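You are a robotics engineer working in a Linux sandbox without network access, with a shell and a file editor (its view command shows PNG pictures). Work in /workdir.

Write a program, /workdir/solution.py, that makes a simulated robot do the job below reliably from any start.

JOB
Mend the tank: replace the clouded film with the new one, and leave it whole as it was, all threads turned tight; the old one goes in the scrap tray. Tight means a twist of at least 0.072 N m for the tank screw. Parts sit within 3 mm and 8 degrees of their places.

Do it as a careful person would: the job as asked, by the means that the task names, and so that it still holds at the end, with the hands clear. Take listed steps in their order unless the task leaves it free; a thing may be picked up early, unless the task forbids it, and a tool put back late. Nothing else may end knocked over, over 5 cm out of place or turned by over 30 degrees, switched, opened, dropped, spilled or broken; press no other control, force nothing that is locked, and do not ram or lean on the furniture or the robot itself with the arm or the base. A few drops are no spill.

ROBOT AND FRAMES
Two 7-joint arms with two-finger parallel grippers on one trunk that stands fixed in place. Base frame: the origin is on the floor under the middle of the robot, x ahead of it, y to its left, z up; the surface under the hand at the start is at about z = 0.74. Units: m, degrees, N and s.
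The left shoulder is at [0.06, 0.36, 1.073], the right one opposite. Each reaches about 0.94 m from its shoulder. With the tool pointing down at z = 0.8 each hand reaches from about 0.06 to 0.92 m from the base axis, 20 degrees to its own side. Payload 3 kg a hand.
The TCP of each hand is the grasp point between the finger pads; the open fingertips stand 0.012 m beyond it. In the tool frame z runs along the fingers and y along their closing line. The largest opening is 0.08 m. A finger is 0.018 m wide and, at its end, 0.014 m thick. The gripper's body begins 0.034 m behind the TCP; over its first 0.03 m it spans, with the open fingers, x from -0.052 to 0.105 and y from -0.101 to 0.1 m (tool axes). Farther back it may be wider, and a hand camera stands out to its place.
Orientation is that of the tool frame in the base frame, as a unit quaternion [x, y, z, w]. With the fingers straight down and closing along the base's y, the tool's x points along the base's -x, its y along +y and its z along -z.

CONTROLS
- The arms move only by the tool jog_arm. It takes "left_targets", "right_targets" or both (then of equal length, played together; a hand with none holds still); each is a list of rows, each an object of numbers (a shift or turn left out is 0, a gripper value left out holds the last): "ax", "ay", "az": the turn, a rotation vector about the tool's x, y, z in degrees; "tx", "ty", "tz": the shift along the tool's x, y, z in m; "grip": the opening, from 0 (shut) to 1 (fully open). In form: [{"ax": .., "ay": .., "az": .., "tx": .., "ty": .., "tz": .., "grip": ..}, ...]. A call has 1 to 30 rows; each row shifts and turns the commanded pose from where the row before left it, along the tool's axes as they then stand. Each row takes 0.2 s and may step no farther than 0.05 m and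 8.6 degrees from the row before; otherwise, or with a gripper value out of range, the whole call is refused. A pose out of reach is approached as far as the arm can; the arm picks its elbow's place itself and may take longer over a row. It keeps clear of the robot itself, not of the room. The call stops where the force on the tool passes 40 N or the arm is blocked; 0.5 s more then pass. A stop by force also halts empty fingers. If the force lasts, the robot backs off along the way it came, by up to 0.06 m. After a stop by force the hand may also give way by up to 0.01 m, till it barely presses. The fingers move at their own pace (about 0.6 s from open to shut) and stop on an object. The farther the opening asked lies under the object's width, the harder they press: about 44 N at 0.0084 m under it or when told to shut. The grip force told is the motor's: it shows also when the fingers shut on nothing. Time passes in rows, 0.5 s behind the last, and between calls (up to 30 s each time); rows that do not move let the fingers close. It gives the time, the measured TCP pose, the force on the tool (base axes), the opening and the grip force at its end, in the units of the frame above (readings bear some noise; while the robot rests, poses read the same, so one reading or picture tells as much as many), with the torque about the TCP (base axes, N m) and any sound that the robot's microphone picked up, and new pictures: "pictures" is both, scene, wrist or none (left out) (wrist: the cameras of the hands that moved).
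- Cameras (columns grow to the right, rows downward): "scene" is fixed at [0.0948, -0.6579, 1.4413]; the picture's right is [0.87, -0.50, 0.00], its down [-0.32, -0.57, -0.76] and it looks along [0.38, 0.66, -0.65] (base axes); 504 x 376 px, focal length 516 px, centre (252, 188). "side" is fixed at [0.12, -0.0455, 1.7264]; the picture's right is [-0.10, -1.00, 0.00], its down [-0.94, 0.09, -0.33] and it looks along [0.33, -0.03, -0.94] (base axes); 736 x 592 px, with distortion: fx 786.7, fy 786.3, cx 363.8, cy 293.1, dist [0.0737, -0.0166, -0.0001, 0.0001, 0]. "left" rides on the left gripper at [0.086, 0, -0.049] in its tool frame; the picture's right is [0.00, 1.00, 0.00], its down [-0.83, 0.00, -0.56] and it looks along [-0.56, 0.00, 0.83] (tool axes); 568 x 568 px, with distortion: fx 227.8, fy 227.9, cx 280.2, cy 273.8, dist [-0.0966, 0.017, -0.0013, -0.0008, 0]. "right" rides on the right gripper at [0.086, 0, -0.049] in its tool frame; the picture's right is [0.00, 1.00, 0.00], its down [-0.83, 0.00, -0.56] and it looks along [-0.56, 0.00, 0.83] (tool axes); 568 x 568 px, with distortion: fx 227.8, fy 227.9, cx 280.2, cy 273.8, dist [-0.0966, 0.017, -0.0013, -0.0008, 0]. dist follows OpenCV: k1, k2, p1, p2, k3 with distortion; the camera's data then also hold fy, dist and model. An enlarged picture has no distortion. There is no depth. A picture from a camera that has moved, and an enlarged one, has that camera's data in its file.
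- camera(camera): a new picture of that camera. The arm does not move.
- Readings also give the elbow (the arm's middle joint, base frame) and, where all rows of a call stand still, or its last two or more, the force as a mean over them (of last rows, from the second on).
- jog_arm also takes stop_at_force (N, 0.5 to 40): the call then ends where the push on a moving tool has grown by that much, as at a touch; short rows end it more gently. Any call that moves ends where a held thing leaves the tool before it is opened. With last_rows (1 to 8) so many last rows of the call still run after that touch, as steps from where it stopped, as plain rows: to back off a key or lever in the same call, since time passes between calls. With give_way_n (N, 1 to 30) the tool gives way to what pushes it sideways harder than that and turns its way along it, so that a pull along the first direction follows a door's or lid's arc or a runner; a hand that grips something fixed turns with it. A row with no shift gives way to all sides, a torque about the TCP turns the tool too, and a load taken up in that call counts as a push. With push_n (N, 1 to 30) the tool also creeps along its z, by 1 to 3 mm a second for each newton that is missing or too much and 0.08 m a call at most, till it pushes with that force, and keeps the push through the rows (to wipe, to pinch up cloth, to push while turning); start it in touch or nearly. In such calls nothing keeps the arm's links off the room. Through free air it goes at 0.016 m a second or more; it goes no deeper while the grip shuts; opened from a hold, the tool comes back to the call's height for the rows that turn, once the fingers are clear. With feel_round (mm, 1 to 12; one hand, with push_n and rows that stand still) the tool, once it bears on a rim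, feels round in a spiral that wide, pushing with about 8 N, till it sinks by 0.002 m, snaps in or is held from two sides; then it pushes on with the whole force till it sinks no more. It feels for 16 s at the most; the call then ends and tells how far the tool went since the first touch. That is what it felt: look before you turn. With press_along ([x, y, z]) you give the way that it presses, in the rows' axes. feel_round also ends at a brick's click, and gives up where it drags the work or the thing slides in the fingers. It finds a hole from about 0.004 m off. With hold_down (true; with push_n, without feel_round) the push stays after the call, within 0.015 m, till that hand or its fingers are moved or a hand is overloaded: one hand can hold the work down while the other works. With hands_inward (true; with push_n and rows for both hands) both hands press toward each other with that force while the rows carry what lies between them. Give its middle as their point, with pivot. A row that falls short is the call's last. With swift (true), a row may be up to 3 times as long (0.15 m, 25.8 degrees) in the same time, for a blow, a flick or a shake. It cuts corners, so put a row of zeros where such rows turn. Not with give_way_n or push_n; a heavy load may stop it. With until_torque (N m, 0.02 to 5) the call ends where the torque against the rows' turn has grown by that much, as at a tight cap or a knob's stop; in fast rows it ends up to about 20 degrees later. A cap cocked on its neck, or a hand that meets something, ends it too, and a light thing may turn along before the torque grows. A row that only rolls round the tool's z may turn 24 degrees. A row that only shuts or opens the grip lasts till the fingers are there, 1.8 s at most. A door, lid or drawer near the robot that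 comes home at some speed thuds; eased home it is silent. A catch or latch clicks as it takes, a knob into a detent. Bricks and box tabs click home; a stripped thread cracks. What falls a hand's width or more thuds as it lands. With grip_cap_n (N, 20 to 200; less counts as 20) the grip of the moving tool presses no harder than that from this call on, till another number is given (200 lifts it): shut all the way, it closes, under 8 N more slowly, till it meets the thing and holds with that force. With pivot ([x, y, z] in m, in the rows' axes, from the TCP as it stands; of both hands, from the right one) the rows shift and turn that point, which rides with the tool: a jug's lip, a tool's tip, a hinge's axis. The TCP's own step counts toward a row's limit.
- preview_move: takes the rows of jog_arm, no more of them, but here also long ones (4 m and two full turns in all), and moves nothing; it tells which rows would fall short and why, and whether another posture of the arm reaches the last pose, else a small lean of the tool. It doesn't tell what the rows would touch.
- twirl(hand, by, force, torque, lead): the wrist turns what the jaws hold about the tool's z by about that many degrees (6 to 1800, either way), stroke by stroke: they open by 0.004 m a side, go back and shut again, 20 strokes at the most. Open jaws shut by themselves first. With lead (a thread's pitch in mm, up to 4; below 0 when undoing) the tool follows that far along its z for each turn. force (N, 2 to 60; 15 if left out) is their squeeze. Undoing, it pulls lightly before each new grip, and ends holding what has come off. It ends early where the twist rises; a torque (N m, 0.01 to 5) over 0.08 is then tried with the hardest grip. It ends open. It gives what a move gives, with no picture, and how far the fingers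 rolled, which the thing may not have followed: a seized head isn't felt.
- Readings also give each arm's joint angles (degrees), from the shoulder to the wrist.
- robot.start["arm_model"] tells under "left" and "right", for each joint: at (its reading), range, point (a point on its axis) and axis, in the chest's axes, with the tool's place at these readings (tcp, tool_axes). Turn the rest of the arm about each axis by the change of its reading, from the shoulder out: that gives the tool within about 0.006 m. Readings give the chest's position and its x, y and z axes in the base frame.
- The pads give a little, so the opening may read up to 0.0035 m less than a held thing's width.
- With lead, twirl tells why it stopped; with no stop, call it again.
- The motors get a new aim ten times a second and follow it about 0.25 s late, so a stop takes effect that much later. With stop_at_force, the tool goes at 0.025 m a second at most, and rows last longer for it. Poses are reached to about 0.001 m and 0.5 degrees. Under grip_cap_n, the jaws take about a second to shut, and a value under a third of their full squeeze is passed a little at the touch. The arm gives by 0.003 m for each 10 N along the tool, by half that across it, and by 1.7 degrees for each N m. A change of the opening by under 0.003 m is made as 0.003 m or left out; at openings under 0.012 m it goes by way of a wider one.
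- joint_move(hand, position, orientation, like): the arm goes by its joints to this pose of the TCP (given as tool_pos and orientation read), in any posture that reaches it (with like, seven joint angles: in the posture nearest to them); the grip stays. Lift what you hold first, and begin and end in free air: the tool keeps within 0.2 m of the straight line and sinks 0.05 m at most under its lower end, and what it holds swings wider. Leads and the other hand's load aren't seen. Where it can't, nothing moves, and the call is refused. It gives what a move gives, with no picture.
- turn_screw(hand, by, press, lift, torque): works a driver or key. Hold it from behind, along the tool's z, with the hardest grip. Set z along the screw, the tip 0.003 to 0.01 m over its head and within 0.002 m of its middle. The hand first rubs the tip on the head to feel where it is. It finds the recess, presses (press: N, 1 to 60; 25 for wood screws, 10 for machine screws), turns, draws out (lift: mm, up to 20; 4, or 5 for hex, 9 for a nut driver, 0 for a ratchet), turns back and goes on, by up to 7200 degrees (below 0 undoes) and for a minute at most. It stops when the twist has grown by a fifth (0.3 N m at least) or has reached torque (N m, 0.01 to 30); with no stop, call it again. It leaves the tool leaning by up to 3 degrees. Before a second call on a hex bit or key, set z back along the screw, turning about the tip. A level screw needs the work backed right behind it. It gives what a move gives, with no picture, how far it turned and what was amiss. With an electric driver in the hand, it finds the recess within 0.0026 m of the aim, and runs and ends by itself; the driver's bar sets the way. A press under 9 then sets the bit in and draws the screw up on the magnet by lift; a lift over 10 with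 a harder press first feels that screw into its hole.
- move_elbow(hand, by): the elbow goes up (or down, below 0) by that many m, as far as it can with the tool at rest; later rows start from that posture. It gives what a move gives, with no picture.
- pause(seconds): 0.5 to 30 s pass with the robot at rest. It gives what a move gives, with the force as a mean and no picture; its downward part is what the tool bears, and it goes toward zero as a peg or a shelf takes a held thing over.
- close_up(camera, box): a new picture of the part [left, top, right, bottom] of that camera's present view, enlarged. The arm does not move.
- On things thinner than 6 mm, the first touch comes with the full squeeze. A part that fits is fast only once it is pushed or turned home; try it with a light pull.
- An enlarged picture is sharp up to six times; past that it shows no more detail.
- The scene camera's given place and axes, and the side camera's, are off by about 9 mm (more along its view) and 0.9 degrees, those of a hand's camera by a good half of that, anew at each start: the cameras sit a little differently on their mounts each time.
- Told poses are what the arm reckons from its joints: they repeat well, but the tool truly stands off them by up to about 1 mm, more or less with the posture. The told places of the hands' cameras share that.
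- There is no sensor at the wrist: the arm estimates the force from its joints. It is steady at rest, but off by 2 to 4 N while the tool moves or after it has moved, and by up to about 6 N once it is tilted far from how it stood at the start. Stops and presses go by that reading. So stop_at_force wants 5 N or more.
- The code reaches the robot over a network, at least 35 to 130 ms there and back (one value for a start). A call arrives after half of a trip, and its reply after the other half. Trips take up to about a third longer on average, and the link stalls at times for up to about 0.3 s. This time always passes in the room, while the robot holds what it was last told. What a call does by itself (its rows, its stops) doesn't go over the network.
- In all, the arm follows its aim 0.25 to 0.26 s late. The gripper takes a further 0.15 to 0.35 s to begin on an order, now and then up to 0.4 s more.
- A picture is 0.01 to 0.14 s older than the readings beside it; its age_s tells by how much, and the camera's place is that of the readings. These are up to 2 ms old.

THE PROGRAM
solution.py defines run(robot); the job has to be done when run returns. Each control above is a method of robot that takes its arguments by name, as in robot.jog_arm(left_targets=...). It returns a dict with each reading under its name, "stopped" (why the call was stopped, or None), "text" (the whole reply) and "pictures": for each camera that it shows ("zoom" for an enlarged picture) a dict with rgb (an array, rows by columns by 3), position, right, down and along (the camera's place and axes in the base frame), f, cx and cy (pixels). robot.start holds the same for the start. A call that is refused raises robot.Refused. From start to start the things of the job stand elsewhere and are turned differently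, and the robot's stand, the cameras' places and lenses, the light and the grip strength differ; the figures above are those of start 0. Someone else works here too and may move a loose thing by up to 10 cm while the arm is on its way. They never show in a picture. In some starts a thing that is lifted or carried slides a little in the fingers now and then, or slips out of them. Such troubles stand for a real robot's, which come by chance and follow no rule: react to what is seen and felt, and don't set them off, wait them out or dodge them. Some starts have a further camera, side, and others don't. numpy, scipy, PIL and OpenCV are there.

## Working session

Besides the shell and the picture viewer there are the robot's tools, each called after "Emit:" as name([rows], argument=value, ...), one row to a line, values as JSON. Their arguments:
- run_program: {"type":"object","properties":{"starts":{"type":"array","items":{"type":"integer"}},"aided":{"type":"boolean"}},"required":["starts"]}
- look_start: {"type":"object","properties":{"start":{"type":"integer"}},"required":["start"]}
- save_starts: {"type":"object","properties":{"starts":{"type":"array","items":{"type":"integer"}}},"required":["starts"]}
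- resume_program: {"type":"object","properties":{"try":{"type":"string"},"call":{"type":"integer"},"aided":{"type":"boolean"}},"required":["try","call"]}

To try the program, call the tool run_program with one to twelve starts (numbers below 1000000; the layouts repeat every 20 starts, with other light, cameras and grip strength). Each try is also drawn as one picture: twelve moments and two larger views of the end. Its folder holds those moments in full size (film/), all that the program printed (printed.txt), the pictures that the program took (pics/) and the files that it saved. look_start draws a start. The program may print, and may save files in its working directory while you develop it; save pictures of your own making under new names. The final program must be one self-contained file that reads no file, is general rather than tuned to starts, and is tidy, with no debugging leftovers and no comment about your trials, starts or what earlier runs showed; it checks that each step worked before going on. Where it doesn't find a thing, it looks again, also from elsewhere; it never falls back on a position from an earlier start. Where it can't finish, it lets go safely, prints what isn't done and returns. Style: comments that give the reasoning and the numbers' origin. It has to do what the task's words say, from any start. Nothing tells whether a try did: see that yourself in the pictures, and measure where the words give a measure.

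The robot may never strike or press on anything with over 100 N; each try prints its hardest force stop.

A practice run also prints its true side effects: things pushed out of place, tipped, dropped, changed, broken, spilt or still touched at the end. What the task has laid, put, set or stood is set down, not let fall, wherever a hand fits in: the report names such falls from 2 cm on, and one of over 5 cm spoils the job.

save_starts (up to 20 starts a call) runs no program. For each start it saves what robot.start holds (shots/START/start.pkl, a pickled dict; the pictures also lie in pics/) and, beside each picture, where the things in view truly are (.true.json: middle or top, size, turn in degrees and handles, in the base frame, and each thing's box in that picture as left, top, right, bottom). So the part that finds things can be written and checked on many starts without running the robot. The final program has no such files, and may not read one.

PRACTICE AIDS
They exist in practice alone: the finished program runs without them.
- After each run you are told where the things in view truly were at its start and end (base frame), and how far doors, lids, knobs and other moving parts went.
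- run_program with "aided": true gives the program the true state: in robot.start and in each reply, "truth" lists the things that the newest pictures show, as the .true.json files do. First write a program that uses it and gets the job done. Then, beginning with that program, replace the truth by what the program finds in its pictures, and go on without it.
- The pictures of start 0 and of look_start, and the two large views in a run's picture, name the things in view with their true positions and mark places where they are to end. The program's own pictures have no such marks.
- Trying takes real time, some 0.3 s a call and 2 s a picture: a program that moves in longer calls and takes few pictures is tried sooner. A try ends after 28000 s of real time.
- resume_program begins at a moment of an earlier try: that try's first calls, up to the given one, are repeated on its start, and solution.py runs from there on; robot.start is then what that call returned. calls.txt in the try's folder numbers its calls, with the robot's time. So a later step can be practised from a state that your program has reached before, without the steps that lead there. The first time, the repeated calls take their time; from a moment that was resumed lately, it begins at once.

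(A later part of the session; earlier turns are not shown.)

```bash
cd /workdir; cat > tools_sum.py <<'E'
import json,glob,pickle
for s in range(20):
    th={}
    scr=[]
    for f in glob.glob(f'shots/{s}/pics/*.true.json'):
        for t in json.load(open(f))['things']:
            if t['name']=='tank screw':
                if t['centre'] not in scr: scr.append(t['centre'])
            elif 'centre' in t: th[t['name']]=t
    st=pickle.load(open(f'shots/{s}/start.pkl','rb'))
    print('==',s,list(st['pictures']),st['left_tool_pos'],st['right_tool_pos'],st['chest position'], st['pictures']['scene']['position'])
    for n,t in th.items():
        if n in('film','blue clamp ring','clouded film','scrap tray','stubby screwdriver','resin tank body','resin tank leaflet','resin tank parts board') or 'ring' in n:
            print('   ',n,t['centre'],t.get('size'),t.get('yaw'),t.get('tilt'),t.get('foot_top_z'),t.get('handles',''))
    print('    others',[(n,t['centre']) for n,t in th.items() if n not in('film','blue clamp ring','clouded film','scrap tray','stubby screwdriver','resin tank body','resin tank leaflet','resin tank parts board')])
    print('    screws',scr)
E
python3 tools_sum.py
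```

```text
== 0 ['scene', 'right', 'left', 'side'] [0.6266, 0.1701, 1.0305] [0.5347, -0.3202, 1.0058] [0.0, -0.0001, 1.0731] [ 0.0948 -0.6579  1.4413]
    film [0.438, 0.14, 0.765] [0.212, 0.112, 0.016] 82.0 7 [0.749, 0.782] 
    blue clamp ring [0.53, -0.075, 0.782] [0.176, 0.112, 0.008] -90.0 0 [0.778, 0.786] 
    clouded film [0.53, -0.075, 0.783] [0.212, 0.112, 0.016] -90.0 0 [0.775, 0.791] 
    scrap tray [0.5, -0.305, 0.76] [0.15, 0.235, 0.022] -90.0 0 [0.749, 0.771] 
    stubby screwdriver [0.335, -0.242, 0.797] [0.095, 0.036, 0.033] 95.0 83 [0.748, 0.846] [[0.335, -0.245, 0.823]]
    resin tank body [0.53, -0.075, 0.769] [0.176, 0.112, 0.04] -90.0 0 [0.749, 0.789] 
    resin tank leaflet [0.747, -0.097, 0.873] [0.42, 0.193, 0.265] -92.0 0 [0.74, 1.005] 
    resin tank parts board [0.46, -0.075, 0.759] [0.66, 0.33, 0.039] -90.0 0 [0.74, 0.779] 
    others [('teal work t-shirt', [0.799, 0.315, 0.781]), ('folded teal t-shirt', [0.494, 0.446, 0.749])]
    screws [[0.483, -0.025, 0.78], [0.483, -0.125, 0.78], [0.577, -0.025, 0.78], [0.577, -0.125, 0.78]]
== 1 ['scene', 'right', 'left', 'side'] [0.5897, 0.3557, 1.0914] [0.4799, -0.1887, 1.0469] [0.0001, 0.0, 1.0729] [0.2392 0.5824 1.5035]
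    film [0.547, 0.228, 0.765] [0.212, 0.112, 0.016] -109.0 5 [0.748, 0.781] 
    blue clamp ring [0.63, 0.025, 0.782] [0.176, 0.112, 0.008] -90.0 0 [0.778, 0.786] 
    clouded film [0.63, 0.025, 0.783] [0.212, 0.112, 0.016] -90.0 0 [0.775, 0.791] 
    stubby screwdriver [0.435, -0.142, 0.797] [0.095, 0.036, 0.033] 95.0 83 [0.748, 0.846] [[0.435, -0.145, 0.823]]
    scrap tray [0.6, -0.205, 0.76] [0.15, 0.235, 0.022] -90.0 0 [0.749, 0.771] 
    resin tank parts board [0.56, 0.025, 0.759] [0.66, 0.33, 0.039] -90.0 0 [0.74, 0.779] 
    resin tank body [0.63, 0.025, 0.769] [0.176, 0.112, 0.04] -90.0 0 [0.749, 0.789] 
    others [('folded teal t-shirt', [0.594, 0.546, 0.749]), ('teal work t-shirt', [0.899, 0.415, 0.781])]
    screws [[0.583, 0.075, 0.78], [0.583, -0.025, 0.78], [0.677, 0.075, 0.78], [0.677, -0.025, 0.78]]
== 2 ['scene', 'right', 'left', 'side'] [0.4412, 0.3069, 1.0954] [0.602, -0.0426, 1.0891] [0.0001, -0.0001, 1.073] [ 0.0674 -0.2397  1.6088]
    film [0.421, 0.352, 0.766] [0.212, 0.112, 0.016] 176.0 1 [0.757, 0.776] 
    blue clamp ring [0.53, 0.125, 0.782] [0.176, 0.112, 0.008] -90.0 0 [0.778, 0.786] 
    clouded film [0.53, 0.125, 0.783] [0.212, 0.112, 0.016] -90.0 0 [0.775, 0.791] 
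    resin tank leaflet [0.747, 0.05, 0.873] [0.42, 0.193, 0.265] -91.0 0 [0.74, 1.005] 
    scrap tray [0.5, -0.105, 0.76] [0.15, 0.235, 0.022] -90.0 0 [0.749, 0.771] 
    resin tank body [0.53, 0.125, 0.769] [0.176, 0.112, 0.04] -90.0 0 [0.749, 0.789] 
    stubby screwdriver [0.335, -0.042, 0.797] [0.095, 0.036, 0.033] 95.0 83 [0.748, 0.846] [[0.335, -0.045, 0.823]]
    resin tank parts board [0.46, 0.125, 0.759] [0.66, 0.33, 0.039] -90.0 0 [0.74, 0.779] 
    others []
    screws [[0.483, 0.175, 0.78], [0.483, 0.075, 0.78], [0.577, 0.175, 0.78], [0.577, 0.075, 0.78]]
== 3 ['scene', 'right', 'left', 'side'] [0.5667, 0.2054, 0.9943] [0.5201, -0.2896, 1.0771] [-0.0001, -0.0, 1.0732] [ 0.1041 -0.5896  1.4793]
    film [0.497, 0.114, 0.766] [0.212, 0.112, 0.016] -177.0 0 [0.758, 0.774] 
    blue clamp ring [0.53, -0.075, 0.782] [0.176, 0.112, 0.008] -90.0 0 [0.778, 0.786] 
    clouded film [0.53, -0.075, 0.783] [0.212, 0.112, 0.016] -90.0 0 [0.775, 0.791] 
    scrap tray [0.5, -0.305, 0.76] [0.15, 0.235, 0.022] -90.0 0 [0.749, 0.771] 
    stubby screwdriver [0.335, -0.242, 0.797] [0.095, 0.036, 0.033] 95.0 83 [0.748, 0.846] [[0.335, -0.245, 0.823]]
    resin tank body [0.53, -0.075, 0.769] [0.176, 0.112, 0.04] -90.0 0 [0.749, 0.789] 
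    resin tank leaflet [0.755, -0.067, 0.873] [0.42, 0.193, 0.265] -91.0 0 [0.74, 1.005] 
    resin tank parts board [0.46, -0.075, 0.759] [0.66, 0.33, 0.039] -90.0 0 [0.74, 0.779] 
    others [('teal work t-shirt', [0.799, 0.315, 0.781]), ('folded teal t-shirt', [0.494, 0.446, 0.749])]
    screws [[0.483, -0.025, 0.78], [0.483, -0.125, 0.78], [0.577, -0.025, 0.78], [0.577, -0.125, 0.78]]
== 4 ['scene', 'right', 'left', 'side'] [0.4955, 0.2434, 1.0505] [0.5759, -0.2857, 1.0474] [0.0001, -0.0001, 1.073] [ 0.0605 -0.5598  1.4402]
    film [0.479, 0.207, 0.766] [0.212, 0.112, 0.016] -123.0 1 [0.757, 0.775] 
    blue clamp ring [0.58, -0.025, 0.782] [0.176, 0.112, 0.008] -90.0 0 [0.778, 0.786] 
    clouded film [0.58, -0.025, 0.783] [0.212, 0.112, 0.016] -90.0 0 [0.775, 0.791] 
    scrap tray [0.55, -0.255, 0.76] [0.15, 0.235, 0.022] -90.0 0 [0.749, 0.771] 
    stubby screwdriver [0.385, -0.192, 0.797] [0.095, 0.036, 0.033] 95.0 83 [0.748, 0.846] [[0.385, -0.195, 0.823]]
    resin tank body [0.58, -0.025, 0.769] [0.176, 0.112, 0.04] -90.0 0 [0.749, 0.789] 
    resin tank leaflet [0.801, -0.045, 0.873] [0.42, 0.193, 0.265] -92.0 0 [0.74, 1.005] 
    resin tank parts board [0.51, -0.025, 0.759] [0.66, 0.33, 0.039] -90.0 0 [0.74, 0.779] 
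    others [('folded teal t-shirt', [0.544, 0.496, 0.749])]
    screws [[0.533, 0.025, 0.78], [0.533, -0.075, 0.78], [0.627, 0.025, 0.78], [0.627, -0.075, 0.78]]
== 5 ['scene', 'right', 'left', 'side'] [0.6275, 0.2762, 1.068] [0.5927, -0.2041, 1.017] [-0.0001, -0.0001, 1.0728] [ 0.1527 -0.6212  1.3604]
    film [0.513, 0.254, 0.766] [0.212, 0.112, 0.016] -148.0 0 [0.758, 0.774] 
    blue clamp ring [0.53, 0.025, 0.782] [0.176, 0.112, 0.008] -90.0 0 [0.778, 0.786] 
    clouded film [0.53, 0.025, 0.783] [0.212, 0.112, 0.016] -90.0 0 [0.775, 0.791] 
    scrap tray [0.5, -0.205, 0.76] [0.15, 0.235, 0.022] -90.0 0 [0.749, 0.771] 
    resin tank leaflet [0.75, -0.013, 0.873] [0.42, 0.193, 0.265] -89.0 0 [0.74, 1.005] 
    stubby screwdriver [0.335, -0.142, 0.797] [0.095, 0.036, 0.033] 95.0 83 [0.748, 0.846] [[0.335, -0.145, 0.823]]
    resin tank body [0.53, 0.025, 0.769] [0.176, 0.112, 0.04] -90.0 0 [0.749, 0.789] 
    resin tank parts board [0.46, 0.025, 0.759] [0.66, 0.33, 0.039] -90.0 0 [0.74, 0.779] 
    others [('teal work t-shirt', [0.799, 0.415, 0.781]), ('folded teal t-shirt', [0.494, 0.546, 0.749])]
    screws [[0.483, 0.075, 0.78], [0.483, -0.025, 0.78], [0.577, 0.075, 0.78], [0.577, -0.025, 0.78]]
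== 6 ['scene', 'right', 'left', 'side'] [0.4857, 0.1706, 1.0578] [0.5946, -0.2633, 1.1012] [0.0001, 0.0, 1.0731] [-0.0123 -0.6099  1.3725]
    film [0.542, 0.152, 0.763] [0.212, 0.112, 0.016] 78.0 5 [0.749, 0.777] 
    blue clamp ring [0.53, -0.075, 0.782] [0.176, 0.112, 0.008] -90.0 0 [0.778, 0.786] 
    clouded film [0.53, -0.075, 0.783] [0.212, 0.112, 0.016] -90.0 0 [0.775, 0.791] 
    scrap tray [0.5, -0.305, 0.76] [0.15, 0.235, 0.022] -90.0 0 [0.749, 0.771] 
    resin tank leaflet [0.748, -0.049, 0.873] [0.42, 0.193, 0.265] -93.0 0 [0.74, 1.005] 
    resin tank body [0.53, -0.075, 0.769] [0.176, 0.112, 0.04] -90.0 0 [0.749, 0.789] 
    stubby screwdriver [0.335, -0.242, 0.797] [0.095, 0.036, 0.033] 95.0 83 [0.748, 0.846] [[0.335, -0.245, 0.823]]
    resin tank parts board [0.46, -0.075, 0.759] [0.66, 0.33, 0.039] -90.0 0 [0.74, 0.779] 
    others [('folded teal t-shirt', [0.494, 0.446, 0.749]), ('teal work t-shirt', [0.799, 0.315, 0.781])]
    screws [[0.483, -0.025, 0.78], [0.483, -0.125, 0.78], [0.577, -0.025, 0.78], [0.577, -0.125, 0.78]]
== 7 ['scene', 'right', 'left', 'side'] [0.5063, 0.344, 1.0074] [0.5982, -0.0283, 1.0225] [0.0001, 0.0001, 1.0731] [-0.0236  0.6029  1.3874]
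    film [0.456, 0.324, 0.764] [0.212, 0.112, 0.016] -179.0 4 [0.749, 0.78] 
    blue clamp ring [0.53, 0.125, 0.782] [0.176, 0.112, 0.008] -90.0 0 [0.778, 0.786] 
    clouded film [0.53, 0.125, 0.783] [0.212, 0.112, 0.016] -90.0 0 [0.775, 0.791] 
    scrap tray [0.5, -0.105, 0.76] [0.15, 0.235, 0.022] -90.0 0 [0.749, 0.771] 
    resin tank leaflet [0.755, 0.143, 0.873] [0.42, 0.193, 0.265] -92.0 0 [0.74, 1.005] 
    resin tank body [0.53, 0.125, 0.769] [0.176, 0.112, 0.04] -90.0 0 [0.749, 0.789] 
    stubby screwdriver [0.335, -0.042, 0.797] [0.095, 0.036, 0.033] 95.0 83 [0.748, 0.846] [[0.335, -0.045, 0.823]]
    resin tank parts board [0.46, 0.125, 0.759] [0.66, 0.33, 0.039] -90.0 0 [0.74, 0.779] 
    others [('folded teal t-shirt', [0.493, 0.646, 0.749]), ('teal work t-shirt', [0.799, 0.516, 0.781])]
    screws [[0.483, 0.175, 0.78], [0.483, 0.075, 0.78], [0.577, 0.175, 0.78], [0.577, 0.075, 0.78]]
== 8 ['scene', 'right', 'left', 'side'] [0.589, 0.3738, 1.0272] [0.6142, -0.2138, 1.0988] [-0.0001, 0.0001, 1.0731] [0.2503 0.0063 1.7345]
    film [0.55, 0.309, 0.764] [0.212, 0.112, 0.016] -1.0 4 [0.747, 0.781] 
    blue clamp ring [0.63, 0.025, 0.782] [0.176, 0.112, 0.008] -90.0 0 [0.778, 0.786] 
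    clouded film [0.63, 0.025, 0.783] [0.212, 0.112, 0.016] -90.0 0 [0.775, 0.791] 
    scrap tray [0.6, -0.205, 0.76] [0.15, 0.235, 0.022] -90.0 0 [0.749, 0.771] 
    stubby screwdriver [0.435, -0.142, 0.797] [0.095, 0.036, 0.033] 95.0 83 [0.748, 0.846] [[0.435, -0.145, 0.823]]
    resin tank body [0.63, 0.025, 0.769] [0.176, 0.112, 0.04] -90.0 0 [0.749, 0.789] 
    resin tank parts board [0.56, 0.025, 0.759] [0.66, 0.33, 0.039] -90.0 0 [0.74, 0.779] 
    resin tank leaflet [0.862, 0.038, 0.873] [0.42, 0.193, 0.265] -89.0 0 [0.74, 1.005] 
    others [('folded teal t-shirt', [0.593, 0.546, 0.749]), ('teal work t-shirt', [0.899, 0.416, 0.781])]
    screws [[0.583, 0.075, 0.78], [0.583, -0.025, 0.78], [0.677, 0.075, 0.78], [0.677, -0.025, 0.78]]
== 9 ['scene', 'right', 'left', 'side'] [0.533, 0.3399, 1.0703] [0.4789, -0.0784, 0.9984] [0.0001, 0.0002, 1.0731] [0.2764 0.127  1.7434]
    film [0.507, 0.319, 0.766] [0.212, 0.112, 0.016] 76.0 1 [0.757, 0.775] 
    blue clamp ring [0.63, 0.125, 0.782] [0.176, 0.112, 0.008] -90.0 0 [0.778, 0.786] 
    clouded film [0.63, 0.125, 0.783] [0.212, 0.112, 0.016] -90.0 0 [0.775, 0.791] 
    stubby screwdriver [0.435, -0.042, 0.797] [0.095, 0.036, 0.033] 95.0 83 [0.748, 0.846] [[0.435, -0.045, 0.823]]
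    scrap tray [0.6, -0.105, 0.76] [0.15, 0.235, 0.022] -90.0 0 [0.749, 0.771] 
    resin tank parts board [0.56, 0.125, 0.759] [0.66, 0.33, 0.039] -90.0 0 [0.74, 0.779] 
    resin tank body [0.63, 0.125, 0.769] [0.176, 0.112, 0.04] -90.0 0 [0.749, 0.789] 
    resin tank leaflet [0.857, 0.104, 0.873] [0.42, 0.193, 0.265] -95.0 0 [0.74, 1.005] 
    others [('folded teal t-shirt', [0.593, 0.646, 0.749])]
    screws [[0.583, 0.175, 0.78], [0.583, 0.075, 0.78], [0.677, 0.175, 0.78], [0.677, 0.075, 0.78]]
== 10 ['scene', 'right', 'left', 'side'] [0.4983, 0.4579, 1.0909] [0.6694, -0.1175, 1.0105] [-0.0001, 0.0001, 1.073] [0.0294 0.7231 1.3623]
    film [0.513, 0.386, 0.766] [0.212, 0.112, 0.016] -170.0 0 [0.758, 0.774] 
    blue clamp ring [0.53, 0.125, 0.782] [0.176, 0.112, 0.008] -90.0 0 [0.778, 0.786] 
    clouded film [0.53, 0.125, 0.783] [0.212, 0.112, 0.016] -90.0 0 [0.775, 0.791] 
    resin tank leaflet [0.754, 0.112, 0.873] [0.42, 0.193, 0.265] -89.0 0 [0.74, 1.005] 
    scrap tray [0.5, -0.105, 0.76] [0.15, 0.235, 0.022] -90.0 0 [0.749, 0.771] 
    resin tank body [0.53, 0.125, 0.769] [0.176, 0.112, 0.04] -90.0 0 [0.749, 0.789] 
    stubby screwdriver [0.335, -0.042, 0.797] [0.095, 0.036, 0.033] 95.0 83 [0.748, 0.846] [[0.335, -0.045, 0.823]]
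    resin tank parts board [0.46, 0.125, 0.759] [0.66, 0.33, 0.039] -90.0 0 [0.74, 0.779] 
    others [('folded teal t-shirt', [0.494, 0.646, 0.749]), ('teal work t-shirt', [0.799, 0.515, 0.781])]
    screws [[0.483, 0.175, 0.78], [0.483, 0.075, 0.78], [0.577, 0.175, 0.78], [0.577, 0.075, 0.78]]
== 11 ['scene', 'right', 'left', 'side'] [0.4381, 0.3471, 1.0585] [0.65, -0.1657, 1.0512] [0.0, -0.0, 1.0731] [ 0.1781 -0.5727  1.3922]
    film [0.442, 0.306, 0.765] [0.212, 0.112, 0.016] 56.0 5 [0.748, 0.782] 
    blue clamp ring [0.53, 0.075, 0.782] [0.176, 0.112, 0.008] -90.0 0 [0.778, 0.786] 
    clouded film [0.53, 0.075, 0.783] [0.212, 0.112, 0.016] -90.0 0 [0.775, 0.791] 
    scrap tray [0.5, -0.155, 0.76] [0.15, 0.235, 0.022] -90.0 0 [0.749, 0.771] 
    resin tank leaflet [0.756, 0.095, 0.873] [0.42, 0.193, 0.265] -95.0 0 [0.74, 1.005] 
    resin tank body [0.53, 0.075, 0.769] [0.176, 0.112, 0.04] -90.0 0 [0.749, 0.789] 
    stubby screwdriver [0.335, -0.092, 0.797] [0.095, 0.036, 0.033] 95.0 83 [0.748, 0.846] [[0.335, -0.095, 0.823]]
    resin tank parts board [0.46, 0.075, 0.759] [0.66, 0.33, 0.039] -90.0 0 [0.74, 0.779] 
    others [('folded teal t-shirt', [0.494, 0.596, 0.749])]
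    screws [[0.483, 0.125, 0.78], [0.483, 0.025, 0.78], [0.577, 0.125, 0.78], [0.577, 0.025, 0.78]]
== 12 ['scene', 'right', 'left', 'side'] [0.5091, 0.4455, 1.0651] [0.4834, -0.0372, 1.0273] [0.0, 0.0, 1.0729] [0.0192 0.6017 1.4338]
    film [0.551, 0.373, 0.766] [0.212, 0.112, 0.016] -15.0 0 [0.758, 0.774] 
    blue clamp ring [0.58, 0.125, 0.782] [0.176, 0.112, 0.008] -90.0 0 [0.778, 0.786] 
    clouded film [0.58, 0.125, 0.783] [0.212, 0.112, 0.016] -90.0 0 [0.775, 0.791] 
    stubby screwdriver [0.385, -0.042, 0.797] [0.095, 0.036, 0.033] 95.0 83 [0.748, 0.846] [[0.385, -0.045, 0.823]]
    scrap tray [0.55, -0.105, 0.76] [0.15, 0.235, 0.022] -90.0 0 [0.749, 0.771] 
    resin tank body [0.58, 0.125, 0.769] [0.176, 0.112, 0.04] -90.0 0 [0.749, 0.789] 
    resin tank parts board [0.51, 0.125, 0.759] [0.66, 0.33, 0.039] -90.0 0 [0.74, 0.779] 
    resin tank leaflet [0.813, 0.126, 0.873] [0.42, 0.193, 0.265] -87.0 0 [0.74, 1.005] 
    others [('folded teal t-shirt', [0.544, 0.646, 0.749]), ('teal work t-shirt', [0.849, 0.515, 0.781])]
    screws [[0.533, 0.175, 0.78], [0.533, 0.075, 0.78], [0.627, 0.175, 0.78], [0.627, 0.075, 0.78]]
== 13 ['scene', 'right', 'left', 'side'] [0.4339, 0.285, 1.0549] [0.6171, -0.1275, 1.0408] [-0.0001, 0.0001, 1.073] [0.5966 0.6298 1.5888]
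    film [0.526, 0.358, 0.766] [0.212, 0.112, 0.016] -167.0 0 [0.758, 0.774] 
    blue clamp ring [0.58, 0.125, 0.782] [0.176, 0.112, 0.008] -90.0 0 [0.778, 0.786] 
    clouded film [0.58, 0.125, 0.783] [0.212, 0.112, 0.016] -90.0 0 [0.775, 0.791] 
    scrap tray [0.55, -0.105, 0.76] [0.15, 0.235, 0.022] -90.0 0 [0.749, 0.771] 
    resin tank leaflet [0.808, 0.042, 0.873] [0.42, 0.193, 0.265] -91.0 0 [0.74, 1.005] 
    stubby screwdriver [0.385, -0.042, 0.797] [0.095, 0.036, 0.033] 95.0 83 [0.748, 0.846] [[0.385, -0.045, 0.823]]
    resin tank parts board [0.51, 0.125, 0.759] [0.66, 0.33, 0.039] -90.0 0 [0.74, 0.779] 
    resin tank body [0.58, 0.125, 0.769] [0.176, 0.112, 0.04] -90.0 0 [0.749, 0.789] 
    others []
    screws [[0.533, 0.175, 0.78], [0.533, 0.075, 0.78], [0.627, 0.175, 0.78], [0.627, 0.075, 0.78]]
== 14 ['scene', 'right', 'left', 'side'] [0.4954, 0.2606, 1.0468] [0.5233, -0.1855, 1.0606] [0.0, 0.0002, 1.073] [0.6585 0.528  1.5728]
    film [0.528, 0.225, 0.766] [0.212, 0.112, 0.016] 14.0 1 [0.756, 0.776] 
    blue clamp ring [0.63, 0.025, 0.782] [0.176, 0.112, 0.008] -90.0 0 [0.778, 0.786] 
    clouded film [0.63, 0.025, 0.783] [0.212, 0.112, 0.016] -90.0 0 [0.775, 0.791] 
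    stubby screwdriver [0.435, -0.142, 0.797] [0.095, 0.036, 0.033] 95.0 83 [0.748, 0.846] [[0.435, -0.145, 0.823]]
    scrap tray [0.6, -0.205, 0.76] [0.15, 0.235, 0.022] -90.0 0 [0.749, 0.771] 
    resin tank body [0.63, 0.025, 0.769] [0.176, 0.112, 0.04] -90.0 0 [0.749, 0.789] 
    resin tank parts board [0.56, 0.025, 0.759] [0.66, 0.33, 0.039] -90.0 0 [0.74, 0.779] 
    resin tank leaflet [0.845, 0.012, 0.873] [0.42, 0.193, 0.265] -88.0 0 [0.74, 1.005] 
    others [('folded teal t-shirt', [0.594, 0.546, 0.749])]
    screws [[0.583, 0.075, 0.78], [0.583, -0.025, 0.78], [0.677, 0.075, 0.78], [0.677, -0.025, 0.78]]
== 15 ['scene', 'right', 'left', 'side'] [0.6481, 0.2299, 1.0861] [0.6058, -0.2372, 1.0169] [-0.0, 0.0, 1.0731] [ 0.123  -0.6769  1.3286]
    film [0.52, 0.17, 0.761] [0.212, 0.112, 0.016] -92.0 5 [0.749, 0.774] 
    blue clamp ring [0.53, -0.025, 0.782] [0.176, 0.112, 0.008] -90.0 0 [0.778, 0.786] 
    clouded film [0.53, -0.025, 0.783] [0.212, 0.112, 0.016] -90.0 0 [0.775, 0.791] 
    scrap tray [0.5, -0.255, 0.76] [0.15, 0.235, 0.022] -90.0 0 [0.749, 0.771] 
    resin tank leaflet [0.748, -0.001, 0.873] [0.42, 0.193, 0.265] -88.0 0 [0.74, 1.005] 
    resin tank body [0.53, -0.025, 0.769] [0.176, 0.112, 0.04] -90.0 0 [0.749, 0.789] 
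    stubby screwdriver [0.335, -0.192, 0.797] [0.095, 0.036, 0.033] 95.0 83 [0.748, 0.846] [[0.335, -0.195, 0.823]]
    resin tank parts board [0.46, -0.025, 0.759] [0.66, 0.33, 0.039] -90.0 0 [0.74, 0.779] 
    others [('teal work t-shirt', [0.799, 0.366, 0.781]), ('folded teal t-shirt', [0.476, 0.491, 0.769])]
    screws [[0.483, 0.025, 0.78], [0.483, -0.075, 0.78], [0.577, 0.025, 0.78], [0.577, -0.075, 0.78]]
== 16 ['scene', 'right', 'left', 'side'] [0.6002, 0.128, 1.0134] [0.6301, -0.2987, 1.0013] [-0.0001, 0.0001, 1.073] [ 0.1863 -0.1711  1.7151]
    film [0.491, 0.134, 0.765] [0.212, 0.112, 0.016] -44.0 5 [0.748, 0.783] 
    blue clamp ring [0.58, -0.075, 0.782] [0.176, 0.112, 0.008] -90.0 0 [0.778, 0.786] 
    clouded film [0.58, -0.075, 0.783] [0.212, 0.112, 0.016] -90.0 0 [0.775, 0.791] 
    scrap tray [0.55, -0.305, 0.76] [0.15, 0.235, 0.022] -90.0 0 [0.749, 0.771] 
    stubby screwdriver [0.385, -0.242, 0.797] [0.095, 0.036, 0.033] 95.0 83 [0.748, 0.846] [[0.385, -0.245, 0.823]]
    resin tank body [0.58, -0.075, 0.769] [0.176, 0.112, 0.04] -90.0 0 [0.749, 0.789] 
    resin tank leaflet [0.806, -0.083, 0.873] [0.42, 0.193, 0.265] -94.0 0 [0.74, 1.005] 
    resin tank parts board [0.51, -0.075, 0.759] [0.66, 0.33, 0.039] -90.0 0 [0.74, 0.779] 
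    others [('teal work t-shirt', [0.849, 0.315, 0.781]), ('folded teal t-shirt', [0.544, 0.446, 0.749])]
    screws [[0.533, -0.025, 0.78], [0.533, -0.125, 0.78], [0.627, -0.025, 0.78], [0.627, -0.125, 0.78]]
== 17 ['scene', 'right', 'left', 'side'] [0.5592, 0.2831, 1.0964] [0.4959, -0.1873, 1.0037] [-0.0, -0.0, 1.0731] [0.1903 0.5201 1.53  ]
    film [0.479, 0.198, 0.762] [0.212, 0.112, 0.016] -93.0 5 [0.749, 0.775] 
    blue clamp ring [0.53, -0.025, 0.782] [0.176, 0.112, 0.008] -90.0 0 [0.778, 0.786] 
    clouded film [0.53, -0.025, 0.783] [0.212, 0.112, 0.016] -90.0 0 [0.775, 0.791] 
    stubby screwdriver [0.335, -0.192, 0.797] [0.095, 0.036, 0.033] 95.0 83 [0.748, 0.846] [[0.335, -0.195, 0.823]]
    scrap tray [0.5, -0.255, 0.76] [0.15, 0.235, 0.022] -90.0 0 [0.749, 0.771] 
    resin tank body [0.53, -0.025, 0.769] [0.176, 0.112, 0.04] -90.0 0 [0.749, 0.789] 
    resin tank parts board [0.46, -0.025, 0.759] [0.66, 0.33, 0.039] -90.0 0 [0.74, 0.779] 
    resin tank leaflet [0.762, -0.017, 0.873] [0.42, 0.193, 0.265] -91.0 0 [0.74, 1.005] 
    others [('folded teal t-shirt', [0.494, 0.496, 0.749]), ('teal work t-shirt', [0.799, 0.365, 0.781])]
    screws [[0.483, 0.025, 0.78], [0.483, -0.075, 0.78], [0.577, 0.025, 0.78], [0.577, -0.075, 0.78]]
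== 18 ['scene', 'right', 'left', 'side'] [0.4913, 0.2715, 1.0423] [0.6166, -0.171, 1.0534] [-0.0, 0.0001, 1.0729] [-0.0257  0.5684  1.3567]
    film [0.549, 0.224, 0.764] [0.212, 0.112, 0.016] 107.0 5 [0.749, 0.779] 
    blue clamp ring [0.53, 0.025, 0.782] [0.176, 0.112, 0.008] -90.0 0 [0.778, 0.786] 
    clouded film [0.53, 0.025, 0.783] [0.212, 0.112, 0.016] -90.0 0 [0.775, 0.791] 
    scrap tray [0.5, -0.205, 0.76] [0.15, 0.235, 0.022] -90.0 0 [0.749, 0.771] 
    resin tank leaflet [0.759, 0.041, 0.873] [0.42, 0.193, 0.265] -92.0 0 [0.74, 1.005] 
    resin tank body [0.53, 0.025, 0.769] [0.176, 0.112, 0.04] -90.0 0 [0.749, 0.789] 
    stubby screwdriver [0.335, -0.142, 0.797] [0.095, 0.036, 0.033] 95.0 83 [0.748, 0.846] [[0.335, -0.145, 0.823]]
    resin tank parts board [0.46, 0.025, 0.759] [0.66, 0.33, 0.039] -90.0 0 [0.74, 0.779] 
    others [('folded teal t-shirt', [0.493, 0.546, 0.749]), ('teal work t-shirt', [0.799, 0.416, 0.781])]
    screws [[0.483, 0.075, 0.78], [0.483, -0.025, 0.78], [0.577, 0.075, 0.78], [0.577, -0.025, 0.78]]
== 19 ['scene', 'right', 'left', 'side'] [0.5223, 0.2136, 1.0497] [0.5126, -0.1789, 1.0808] [-0.0, 0.0002, 1.073] [ 0.1499 -0.5489  1.4655]
    film [0.451, 0.202, 0.765] [0.212, 0.112, 0.016] 173.0 4 [0.749, 0.781] 
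    blue clamp ring [0.53, 0.025, 0.782] [0.176, 0.112, 0.008] -90.0 0 [0.778, 0.786] 
    clouded film [0.53, 0.025, 0.783] [0.212, 0.112, 0.016] -90.0 0 [0.775, 0.791] 
    stubby screwdriver [0.335, -0.142, 0.797] [0.095, 0.036, 0.033] 95.0 83 [0.748, 0.846] [[0.335, -0.145, 0.823]]
    scrap tray [0.5, -0.205, 0.76] [0.15, 0.235, 0.022] -90.0 0 [0.749, 0.771] 
    resin tank body [0.53, 0.025, 0.769] [0.176, 0.112, 0.04] -90.0 0 [0.749, 0.789] 
    resin tank parts board [0.46, 0.025, 0.759] [0.66, 0.33, 0.039] -90.0 0 [0.74, 0.779] 
    resin tank leaflet [0.758, -0.015, 0.873] [0.42, 0.193, 0.265] -90.0 0 [0.74, 1.005] 
    others [('teal work t-shirt', [0.799, 0.415, 0.781]), ('folded teal t-shirt', [0.477, 0.541, 0.769])]
    screws [[0.483, 0.075, 0.78], [0.483, -0.025, 0.78], [0.577, 0.075, 0.78], [0.577, -0.025, 0.78]]
```

```bash
cd /workdir; mkdir -p v; python3 -c "
import pickle,cv2,numpy as np
for name,cam,w in (('side','side',736),):
    for g in range(0,20,6):
        ims=[]
        for s in range(g,min(g+6,20)):
            st=pickle.load(open(f'shots/{s}/start.pkl','rb'))
            im=cv2.resize(st['pictures'][cam]['rgb'],(660,530))
            cv2.putText(im,str(s),(5,25),0,1,(255,255,0),2)
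            ims.append(im)
        while len(ims)<6: ims.append(np.zeros_like(ims[0]))
        cv2.imwrite(f'v/{name}{g}.png',np.vstack([np.hstack(ims[:3]),np.hstack(ims[3:])])[:,:,::-1])
"
```

```text
(no output)
```

View /workdir/v/side0.png

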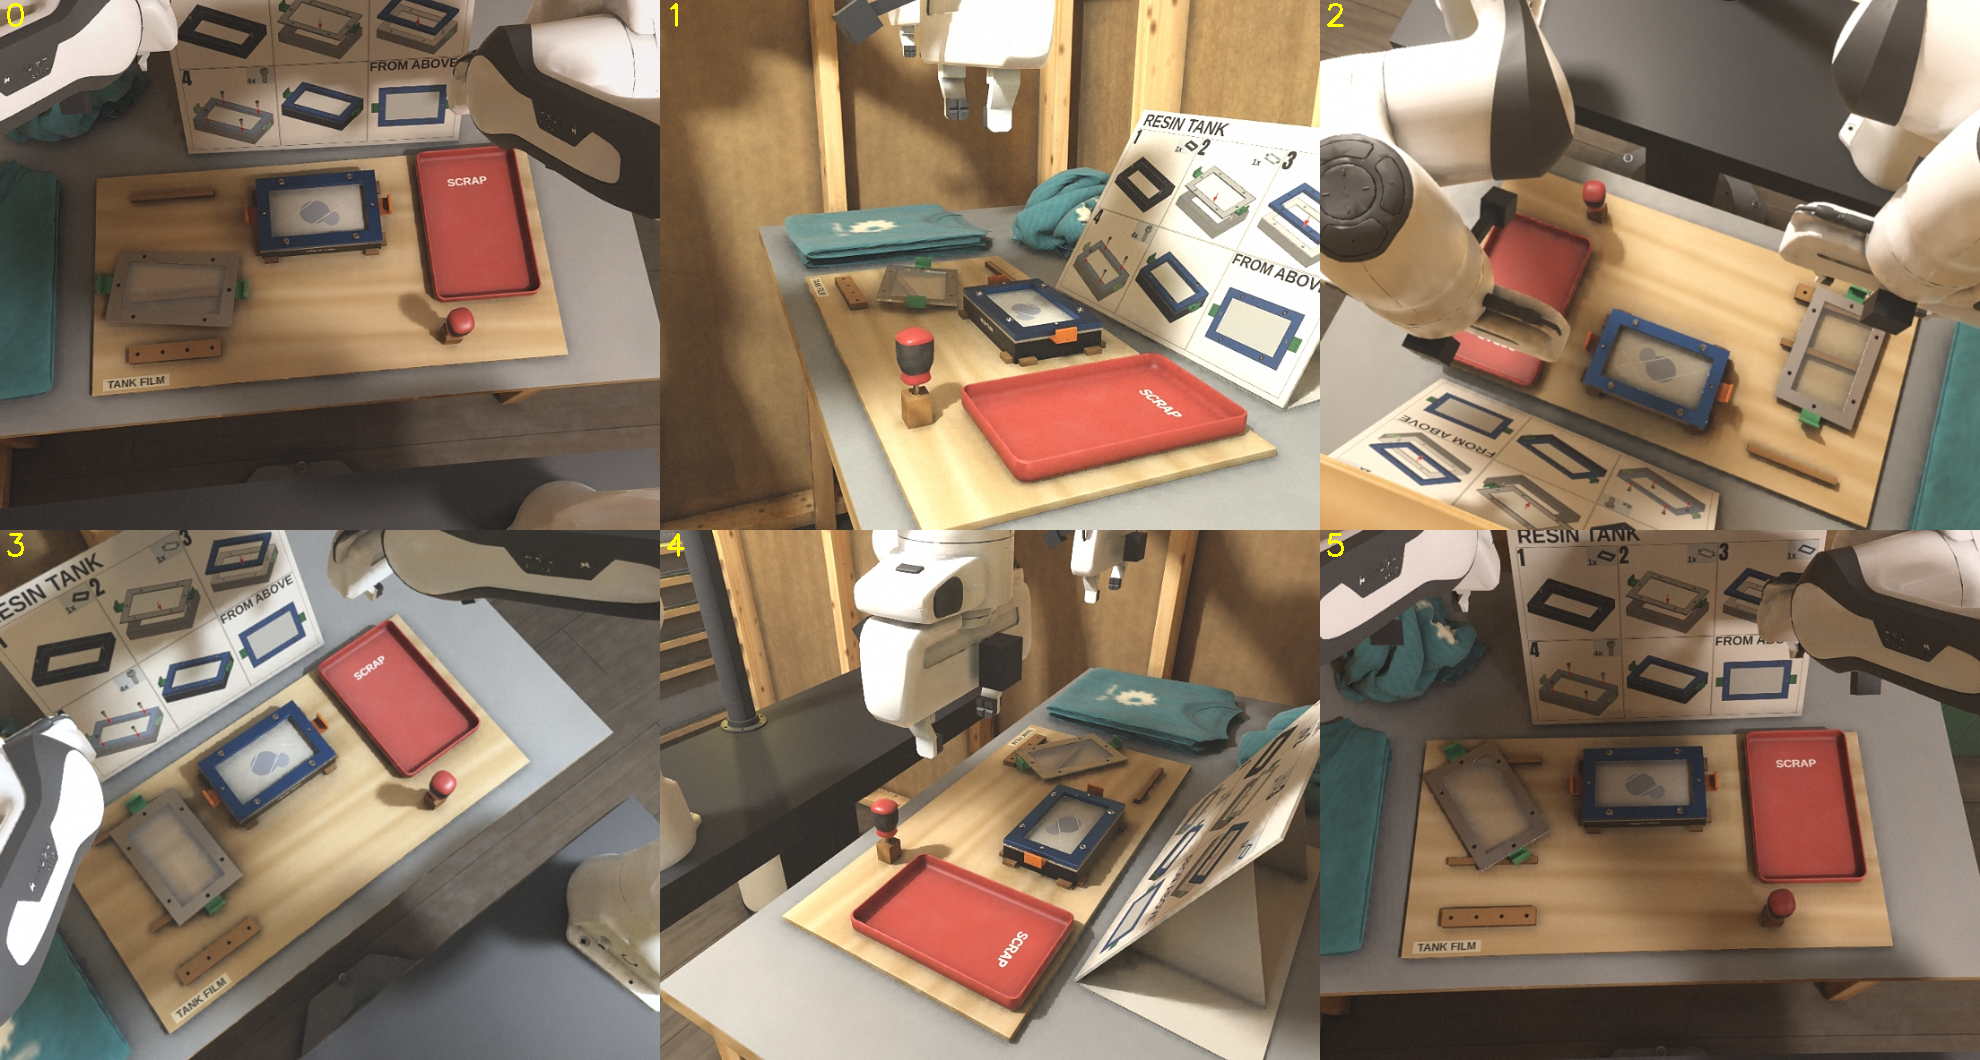

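```bash
cd /workdir; mkdir -p dev; cat > dev/base.py <<'E'
import numpy as np, cv2, pickle, json
from scipy.spatial.transform import Rotation as Rot

DOWN = np.diag([-1.0, 1.0, -1.0])

def rz(deg): return Rot.from_euler('z', deg, degrees=True).as_matrix()
def ry(deg): return Rot.from_euler('y', deg, degrees=True).as_matrix()
def rx(deg): return Rot.from_euler('x', deg, degrees=True).as_matrix()

class Bot:
    def __init__(s, robot):
        s.r = robot; s.last = robot.start; s.n = 0
    def call(s, name, **kw):
        out = getattr(s.r, name)(**kw)
        if 'left_tool_pos' in out: s.last = out
        return out
    def pos(s, h): return np.array(s.last[h + '_tool_pos'], float)
    def rot(s, h): return Rot.from_quat(s.last[h + '_orientation']).as_matrix()
    def force(s, h): return np.array(s.last[h + '_wrist_force'], float)
    def rows(s, h, p, R=None, step=0.045, turn=8.0, grip=None, p0=None, R0=None):
        p0 = s.pos(h) if p0 is None else p0
        R0 = s.rot(h) if R0 is None else R0
        R = R0 if R is None else R
        d = np.asarray(p, float) - p0
        rv = Rot.from_matrix(R0.T @ R).as_rotvec(degrees=True)
        n = int(max(1, np.ceil(np.linalg.norm(d) / step), np.ceil(np.linalg.norm(rv) / turn)))
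        rows = []
        for i in range(n):
            Ri = R0 @ Rot.from_rotvec(rv * i / n, degrees=True).as_matrix()
            t = Ri.T @ d / n
            row = dict(zip(('tx','ty','tz','ax','ay','az'), map(float, [*t, *(rv / n)])))
            if grip is not None: row['grip'] = grip
            rows.append(row)
        return rows
    def move(s, h, p, R=None, step=0.045, turn=8.0, grip=None, **kw):
        rows = s.rows(h, p, R, step, turn, grip)
        for i in range(0, len(rows), 30):
            out = s.call('jog_arm', **{h + '_targets': rows[i:i+30]}, **kw)
            if out['stopped']:
                print('stopped:', out['stopped']); break
        return out
    def grip(s, h, w, **kw):
        return s.call('jog_arm', **{h + '_targets': [{'grip': w / 0.08}]}, **kw)
    def show(s, h, tag=''):
        L = s.last
        print(tag, 't', L['time_s'], 'pos', L[h+'_tool_pos'], 'rv', np.round(Rot.from_matrix(s.rot(h) @ DOWN.T).as_rotvec(degrees=True),1), 'F', L[h+'_wrist_force'], 'M', L[h+'_moment'], 'open', L[h+'_opening'], L[h+'_grasp_force'], 'J', L[h+'_joint angles'], 'stop', L['stopped'])
    def pic(s, cam, tag=None):
        p = s.call('camera', camera=cam)['pictures'][cam]
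        if tag: pickle.dump(p, open(tag + '.pkl', 'wb'))
        return p
    def zoom(s, cam, box, tag=None):
        out = s.call('close_up', camera=cam, box=[int(b) for b in box])
        p = out['pictures']['zoom']
        if tag: pickle.dump(p, open(tag + '.pkl', 'wb'))
        return p

def project(p, X):
    X = np.atleast_2d(X) - p['position']
    z = X @ p['along']; x = X @ p['right'] / z; y = X @ p['down'] / z
    if p.get('dist') is not None:
        k1, k2, p1, p2, k3 = p['dist']; r2 = x*x + y*y
        g = 1 + k1*r2 + k2*r2*r2 + k3*r2**3
        x, y = x*g + 2*p1*x*y + p2*(r2 + 2*x*x), y*g + p1*(r2 + 2*y*y) + 2*p2*x*y
    return np.c_[p['f']*x + p['cx'], p.get('fy', p['f'])*y + p['cy']]

def truth(st, name):
    return [t for t in (st['truth']['things'] if isinstance(st['truth'], dict) else st['truth']) if t['name'] == name and 'centre' in t]
E
cat > dev/e1.py <<'E'
def run(robot):
    b = Bot(robot)
    print(str(robot.start.get('truth'))[:1500])
    T = np.array([0.53, -0.075, 0.786])
    b.move('left', [0.45, 0.35, 1.05], DOWN); b.show('left')
    # camera straight down over the tank: tool pitched
    def camlook(h, target, dist, R):
        along = R @ np.array([-0.56, 0, 0.83]); along /= np.linalg.norm(along)
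        cam = target - along * dist
        return cam - R @ np.array([0.086, 0, -0.049])
    b.move('right', [0.45, -0.2, 1.0], DOWN)
    R = ry(34) @ DOWN
    p = camlook('right', T, 0.17, R); print(p)
    b.move('right', p, R); b.show('right')
    c = b.pic('right', 'top')
    for i, X in enumerate([T, T + [0, 0.08, 0], T + [0, -0.08, 0], T + [-0.047, 0.05, 0]]):
        u = project(c, X)[0]; w = [150, 60, 60, 25][i]
        z = b.zoom('right', [u[0]-w, u[1]-w, u[0]+w, u[1]+w], f'z{i}')
        print({k: (v if k != 'rgb' else v.shape) for k, v in z.items()})
    p = camlook('right', T, 0.20, DOWN)
    b.move('right', p, DOWN); b.show('right')
    c = b.pic('right', 'obl')
    for i, X in enumerate([T, T + [0, 0.08, 0], T + [0, -0.08, 0]]):
        u = project(c, X)[0]; w = [130, 50, 50][i]
        z = b.zoom('right', [u[0]-w, u[1]-w, u[0]+w, u[1]+w], f'o{i}')
    b.move('right', [0.4, -0.35, 1.05], DOWN)
    c = b.pic('side')
    b.zoom('side', [180, 0, 540, 180])
    b.zoom('side', [90, 180, 330, 440])
    b.zoom('scene', [225, 260, 295, 345])
    b.zoom('scene', [240, 160, 360, 260])
    F = np.array([0.438, 0.14, 0.765])
    p = camlook('left', F, 0.22, R)
    b.move('left', p, R); b.show('left')
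    c = b.pic('left', 'film')
    u = project(c, F)[0]; w = 140
    b.zoom('left', [u[0]-w, u[1]-w, u[0]+w, u[1]+w], 'f0')
E
cat dev/base.py dev/e1.py > solution.py
```

```text
(no output)
```

Emit:
run_program(starts=[0], aided=true)

```text
start 0: the program ran to its end; ended at 15 s after 22 calls; force stops 0; side effects: none; picture: runs/002_start0/film.png
truly, at the start (base frame, m): film middle [0.438, 0.14, 0.765], turned 82.0 degrees; blue clamp ring middle [0.53, -0.075, 0.782], turned -90.0 degrees; tank screw middle [0.483, -0.025, 0.78], turned -90.0 degrees; tank screw middle [0.483, -0.125, 0.78], turned -90.0 degrees; tank screw middle [0.577, -0.025, 0.78], turned -90.0 degrees; tank screw middle [0.577, -0.125, 0.78], turned -90.0 degrees; clouded film middle [0.53, -0.075, 0.783], turned -90.0 degrees; scrap tray top [0.5, -0.305, 0.753], turned 90.0 degrees; scrap tray middle [0.5, -0.305, 0.76], turned -90.0 degrees; stubby screwdriver middle [0.335, -0.242, 0.797], turned 95.0 degrees; teal work t-shirt middle [0.799, 0.315, 0.781], its own corners (two of the hem, then the upper outer ends) [[0.843, 0.451, 0.742], [0.817, 0.315, 0.741], [0.722, 0.401, 0.743], [0.878, 0.385, 0.741]], the middle of its top edge [0.79, 0.176, 0.749], 13% lying open; resin tank body middle [0.53, -0.075, 0.769], turned -90.0 degrees; resin tank leaflet middle [0.747, -0.097, 0.873], turned -92.0 degrees; resin tank parts board middle [0.46, -0.075, 0.759], turned -90.0 degrees; folded teal t-shirt middle [0.477, 0.441, 0.769], turned -89.0 degrees; folded teal t-shirt middle [0.494, 0.446, 0.749], turned -91.0 degrees
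truly, at the end (base frame, m): film middle [0.438, 0.14, 0.765], turned 82.0 degrees; blue clamp ring middle [0.53, -0.075, 0.782], turned -90.0 degrees; tank screw middle [0.483, -0.025, 0.78], turned -90.0 degrees; tank screw middle [0.483, -0.125, 0.78], turned -90.0 degrees; tank screw middle [0.577, -0.025, 0.78], turned -90.0 degrees; tank screw middle [0.577, -0.125, 0.78], turned -90.0 degrees; clouded film middle [0.53, -0.075, 0.783], turned -90.0 degrees; scrap tray top [0.5, -0.305, 0.753], turned 90.0 degrees; resin tank body middle [0.53, -0.075, 0.769], turned -90.0 degrees; resin tank parts board middle [0.46, -0.075, 0.759], turned -90.0 degrees; stubby screwdriver middle [0.335, -0.242, 0.797], turned 95.0 degrees; scrap tray middle [0.5, -0.305, 0.76], turned -90.0 degrees; folded teal t-shirt middle [0.477, 0.441, 0.769], turned -89.0 degrees; folded teal t-shirt middle [0.494, 0.446, 0.749], turned -91.0 degrees; resin tank leaflet middle [0.747, -0.097, 0.873], turned -92.0 degrees; teal work t-shirt middle [0.799, 0.315, 0.781], its own corners (two of the hem, then the upper outer ends) [[0.843, 0.451, 0.742], [0.817, 0.315, 0.741], [0.722, 0.401, 0.743], [0.878, 0.385, 0.741]], the middle of its top edge [0.79, 0.176, 0.749], 13% lying open
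0.577, -0.125, 0.78], 'size': [0.009, 0.009, 0.019], 'yaw': -90.0, 'tilt': 0, 'foot_top_z': [0.771, 0.79]}, {'name': 'clouded film', 'centre': [0.53, -0.075, 0.783], 'size': [0.212, 0.112, 0.016], 'yaw': -90.0, 'tilt': 0, 'foot_top_z': [0.775, 0.791]}, {'name': 'scrap tray', 'top': [0.5, -0.305, 0.753], 'size': [0.142, 0.226], 'yaw': 90.0}, {'name': 'scrap tray', 'centre': [0.5, -0.305, 0.76], 'size': [0.15, 0.235, 0.022], 'yaw': -90.0, 'tilt': 0, 'foot_top_z': [0.749, 0.771]}, {'name': 'stubby screwdriver', 'centre': [0.335, -0.242, 0.797], 'size': [0.095, 0.036, 0.033], 'yaw': 95.0, 'tilt': 83, 'foot_top_z': [0.748, 0.846], 'handles': [[0.335, -0.245, 0.823]]}, {'name': 'teal work t-shirt', 'centre': [0.799, 0.315, 0.781], 'corners': [[0.686, 0
 t 2.6 pos [0.4506, 0.3493, 1.0495] rv [0. 0. 0.] F [-1.2, -1.9, 1.7] M [0.43, -0.19, -0.05] open 0.08 0.1 J [5.4, -26.2, -3.7, 148.6, -2.0, 57.6, 3.2] stop None
[ 0.57387455 -0.075       0.86728657]
 t 5.7 pos [0.5742, -0.0742, 0.8677] rv [-0.1 34.1  0.2] F [-0.2, 0.7, 1.4] M [-0.22, -0.05, 0.26] open 0.08 0.0 J [13.3, 41.0, 14.1, 88.9, 5.2, 82.1, 24.3] stop None
{'position': array([ 0.5311, -0.0757,  0.9568]), 'right': array([-2.4e-03,  1.0e+00, -8.0e-04]), 'down': array([1.    , 0.0024, 0.0033]), 'along': array([ 3.2e-03, -8.0e-04, -1.0e+00]), 'f': 395.7, 'cx': 283.5, 'cy': 286.4, 'age_s': 0.027, 'rgb': (568, 568, 3)}
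{'position': array([ 0.5311, -0.0758,  0.9567]), 'right': array([-2.1e-03,  1.0e+00, -3.0e-04]), 'down': array([1.    , 0.0021, 0.0037]), 'along': array([ 3.7e-03, -3.0e-04, -1.0e+00]), 'f': 994.3, 'cx': -196.7, 'cy': 291.2, 'age_s': 0.04, 'rgb': (568, 568, 3)}
{'position': array([ 0.5311, -0.0758,  0.9568]), 'right': array([-1.9e-03,  1.0e+00, -1.0e-04]), 'down': array([1.    , 0.0019, 0.0041]), 'along': array([ 4.1e-03, -1.0e-04, -1.0e+00]), 'f': 998.8, 'cx': 766.6, 'cy': 296.1, 'age_s': 0.023, 'rgb': (568, 568, 3)}
{'position': array([ 0.5311, -0.0759,  0.9568]), 'right': array([-0.0018,  1.    ,  0.    ]), 'down': array([1.    , 0.0018, 0.0043]), 'along': array([ 0.0043,  0.    , -1.    ]), 'f': 2458.1, 'cx': -442.9, 'cy': 987.0, 'age_s': 0.04, 'rgb': (568, 568, 3)}
 t 8.1 pos [0.504, -0.0761, 0.9023] rv [ 0.2  0.  -0.2] F [1.8, -0.1, 0.0] M [0.02, 0.19, 0.18] open 0.08 0.0 J [19.1, 11.5, 13.4, 132.0, -4.2, 36.8, 35.7] stop None
 t 14.4 pos [0.4801, 0.1416, 0.8974] rv [ 0.  33.8 -0.2] F [0.9, -0.1, 1.4] M [0.1, -0.06, -0.12] open 0.08 0.0 J [15.6, 19.7, 7.4, 117.9, 10.6, 74.3, 17.4] stop None
```

```bash
cd /workdir; ls runs/002_start0 runs/002_start0/*/; cat runs/002_start0/calls.txt | cut -c1-200
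```

```text
runs/002_start0:
calls.txt
f0.pkl
film
film.pkl
film.png
o0.pkl
o1.pkl
o2.pkl
obl.pkl
pics
printed.txt
solution.py
top.pkl
z0.pkl
z1.pkl
z2.pkl
z3.pkl

runs/002_start0/film/:
00_0s.png
01_0s.png
02_6s.png
03_6s.png
04_6s.png
05_6s.png
06_11s.png
07_11s.png
08_11s.png
09_11s.png
10_15s.png
11_15s.png

runs/002_start0/pics/:
000_left.json
000_left.png
000_right.json
000_right.png
000_scene.json
000_scene.png
000_side.json
000_side.png
005_right.json
005_right.png
006_zoom.json
006_zoom.png
007_zoom.json
007_zoom.png
008_zoom.json
008_zoom.png
009_zoom.json
009_zoom.png
011_right.json
011_right.png
012_zoom.json
012_zoom.png
013_zoom.json
013_zoom.png
014_zoom.json
014_zoom.png
017_side.json
017_side.png
018_zoom.json
018_zoom.png
019_zoom.json
019_zoom.png
020_zoom.json
020_zoom.png
021_zoom.json
021_zoom.png
023_left.json
023_left.png
024_zoom.json
024_zoom.png
1 2.6 s jog_arm
2 4.1 s jog_arm
3 5.7 s jog_arm
4 5.8 s camera
5 6.0 s close_up
6 6.2 s close_up
7 6.3 s close_up
8 6.5 s close_up
9 8.1 s jog_arm
10 8.3 s camera
11 8.4 s close_up
12 8.5 s close_up
13 8.7 s close_up
14 10.9 s jog_arm
15 11.0 s camera
16 11.2 s close_up
17 11.5 s close_up
18 11.6 s close_up
19 11.8 s close_up
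20 14.4 s jog_arm
21 14.5 s camera
22 14.7 s close_up
```

```bash
cd /workdir; cat > mont.py <<'E'
import sys,cv2,numpy as np
out=sys.argv[1]; cols=int(sys.argv[2]); size=int(sys.argv[3]); fs=sys.argv[4:]
ims=[]
for f in fs:
    im=cv2.imread(f); h,w=im.shape[:2]; k=size/max(h,w)
    im=cv2.resize(im,(int(w*k),int(h*k)),interpolation=cv2.INTER_AREA if k<1 else cv2.INTER_CUBIC)
    c=np.zeros((size,size,3),np.uint8); c[:im.shape[0],:im.shape[1]]=im
    cv2.putText(c,f.split('/')[-1][:-4],(3,14),0,0.5,(0,255,255),1)
    ims.append(c)
while len(ims)%cols: ims.append(np.zeros_like(ims[0]))
cv2.imwrite(out,np.vstack([np.hstack(ims[i:i+cols]) for i in range(0,len(ims),cols)]))
E
P=runs/002_start0/pics; python3 mont.py v/a.png 3 568 $P/00[6789]_zoom.png $P/01[34]_zoom.png;  python3 mont.py v/b.png 3 568 $P/012_zoom.png $P/01[89]_zoom.png $P/02[014]_zoom.png
```

```text
(no output)
```

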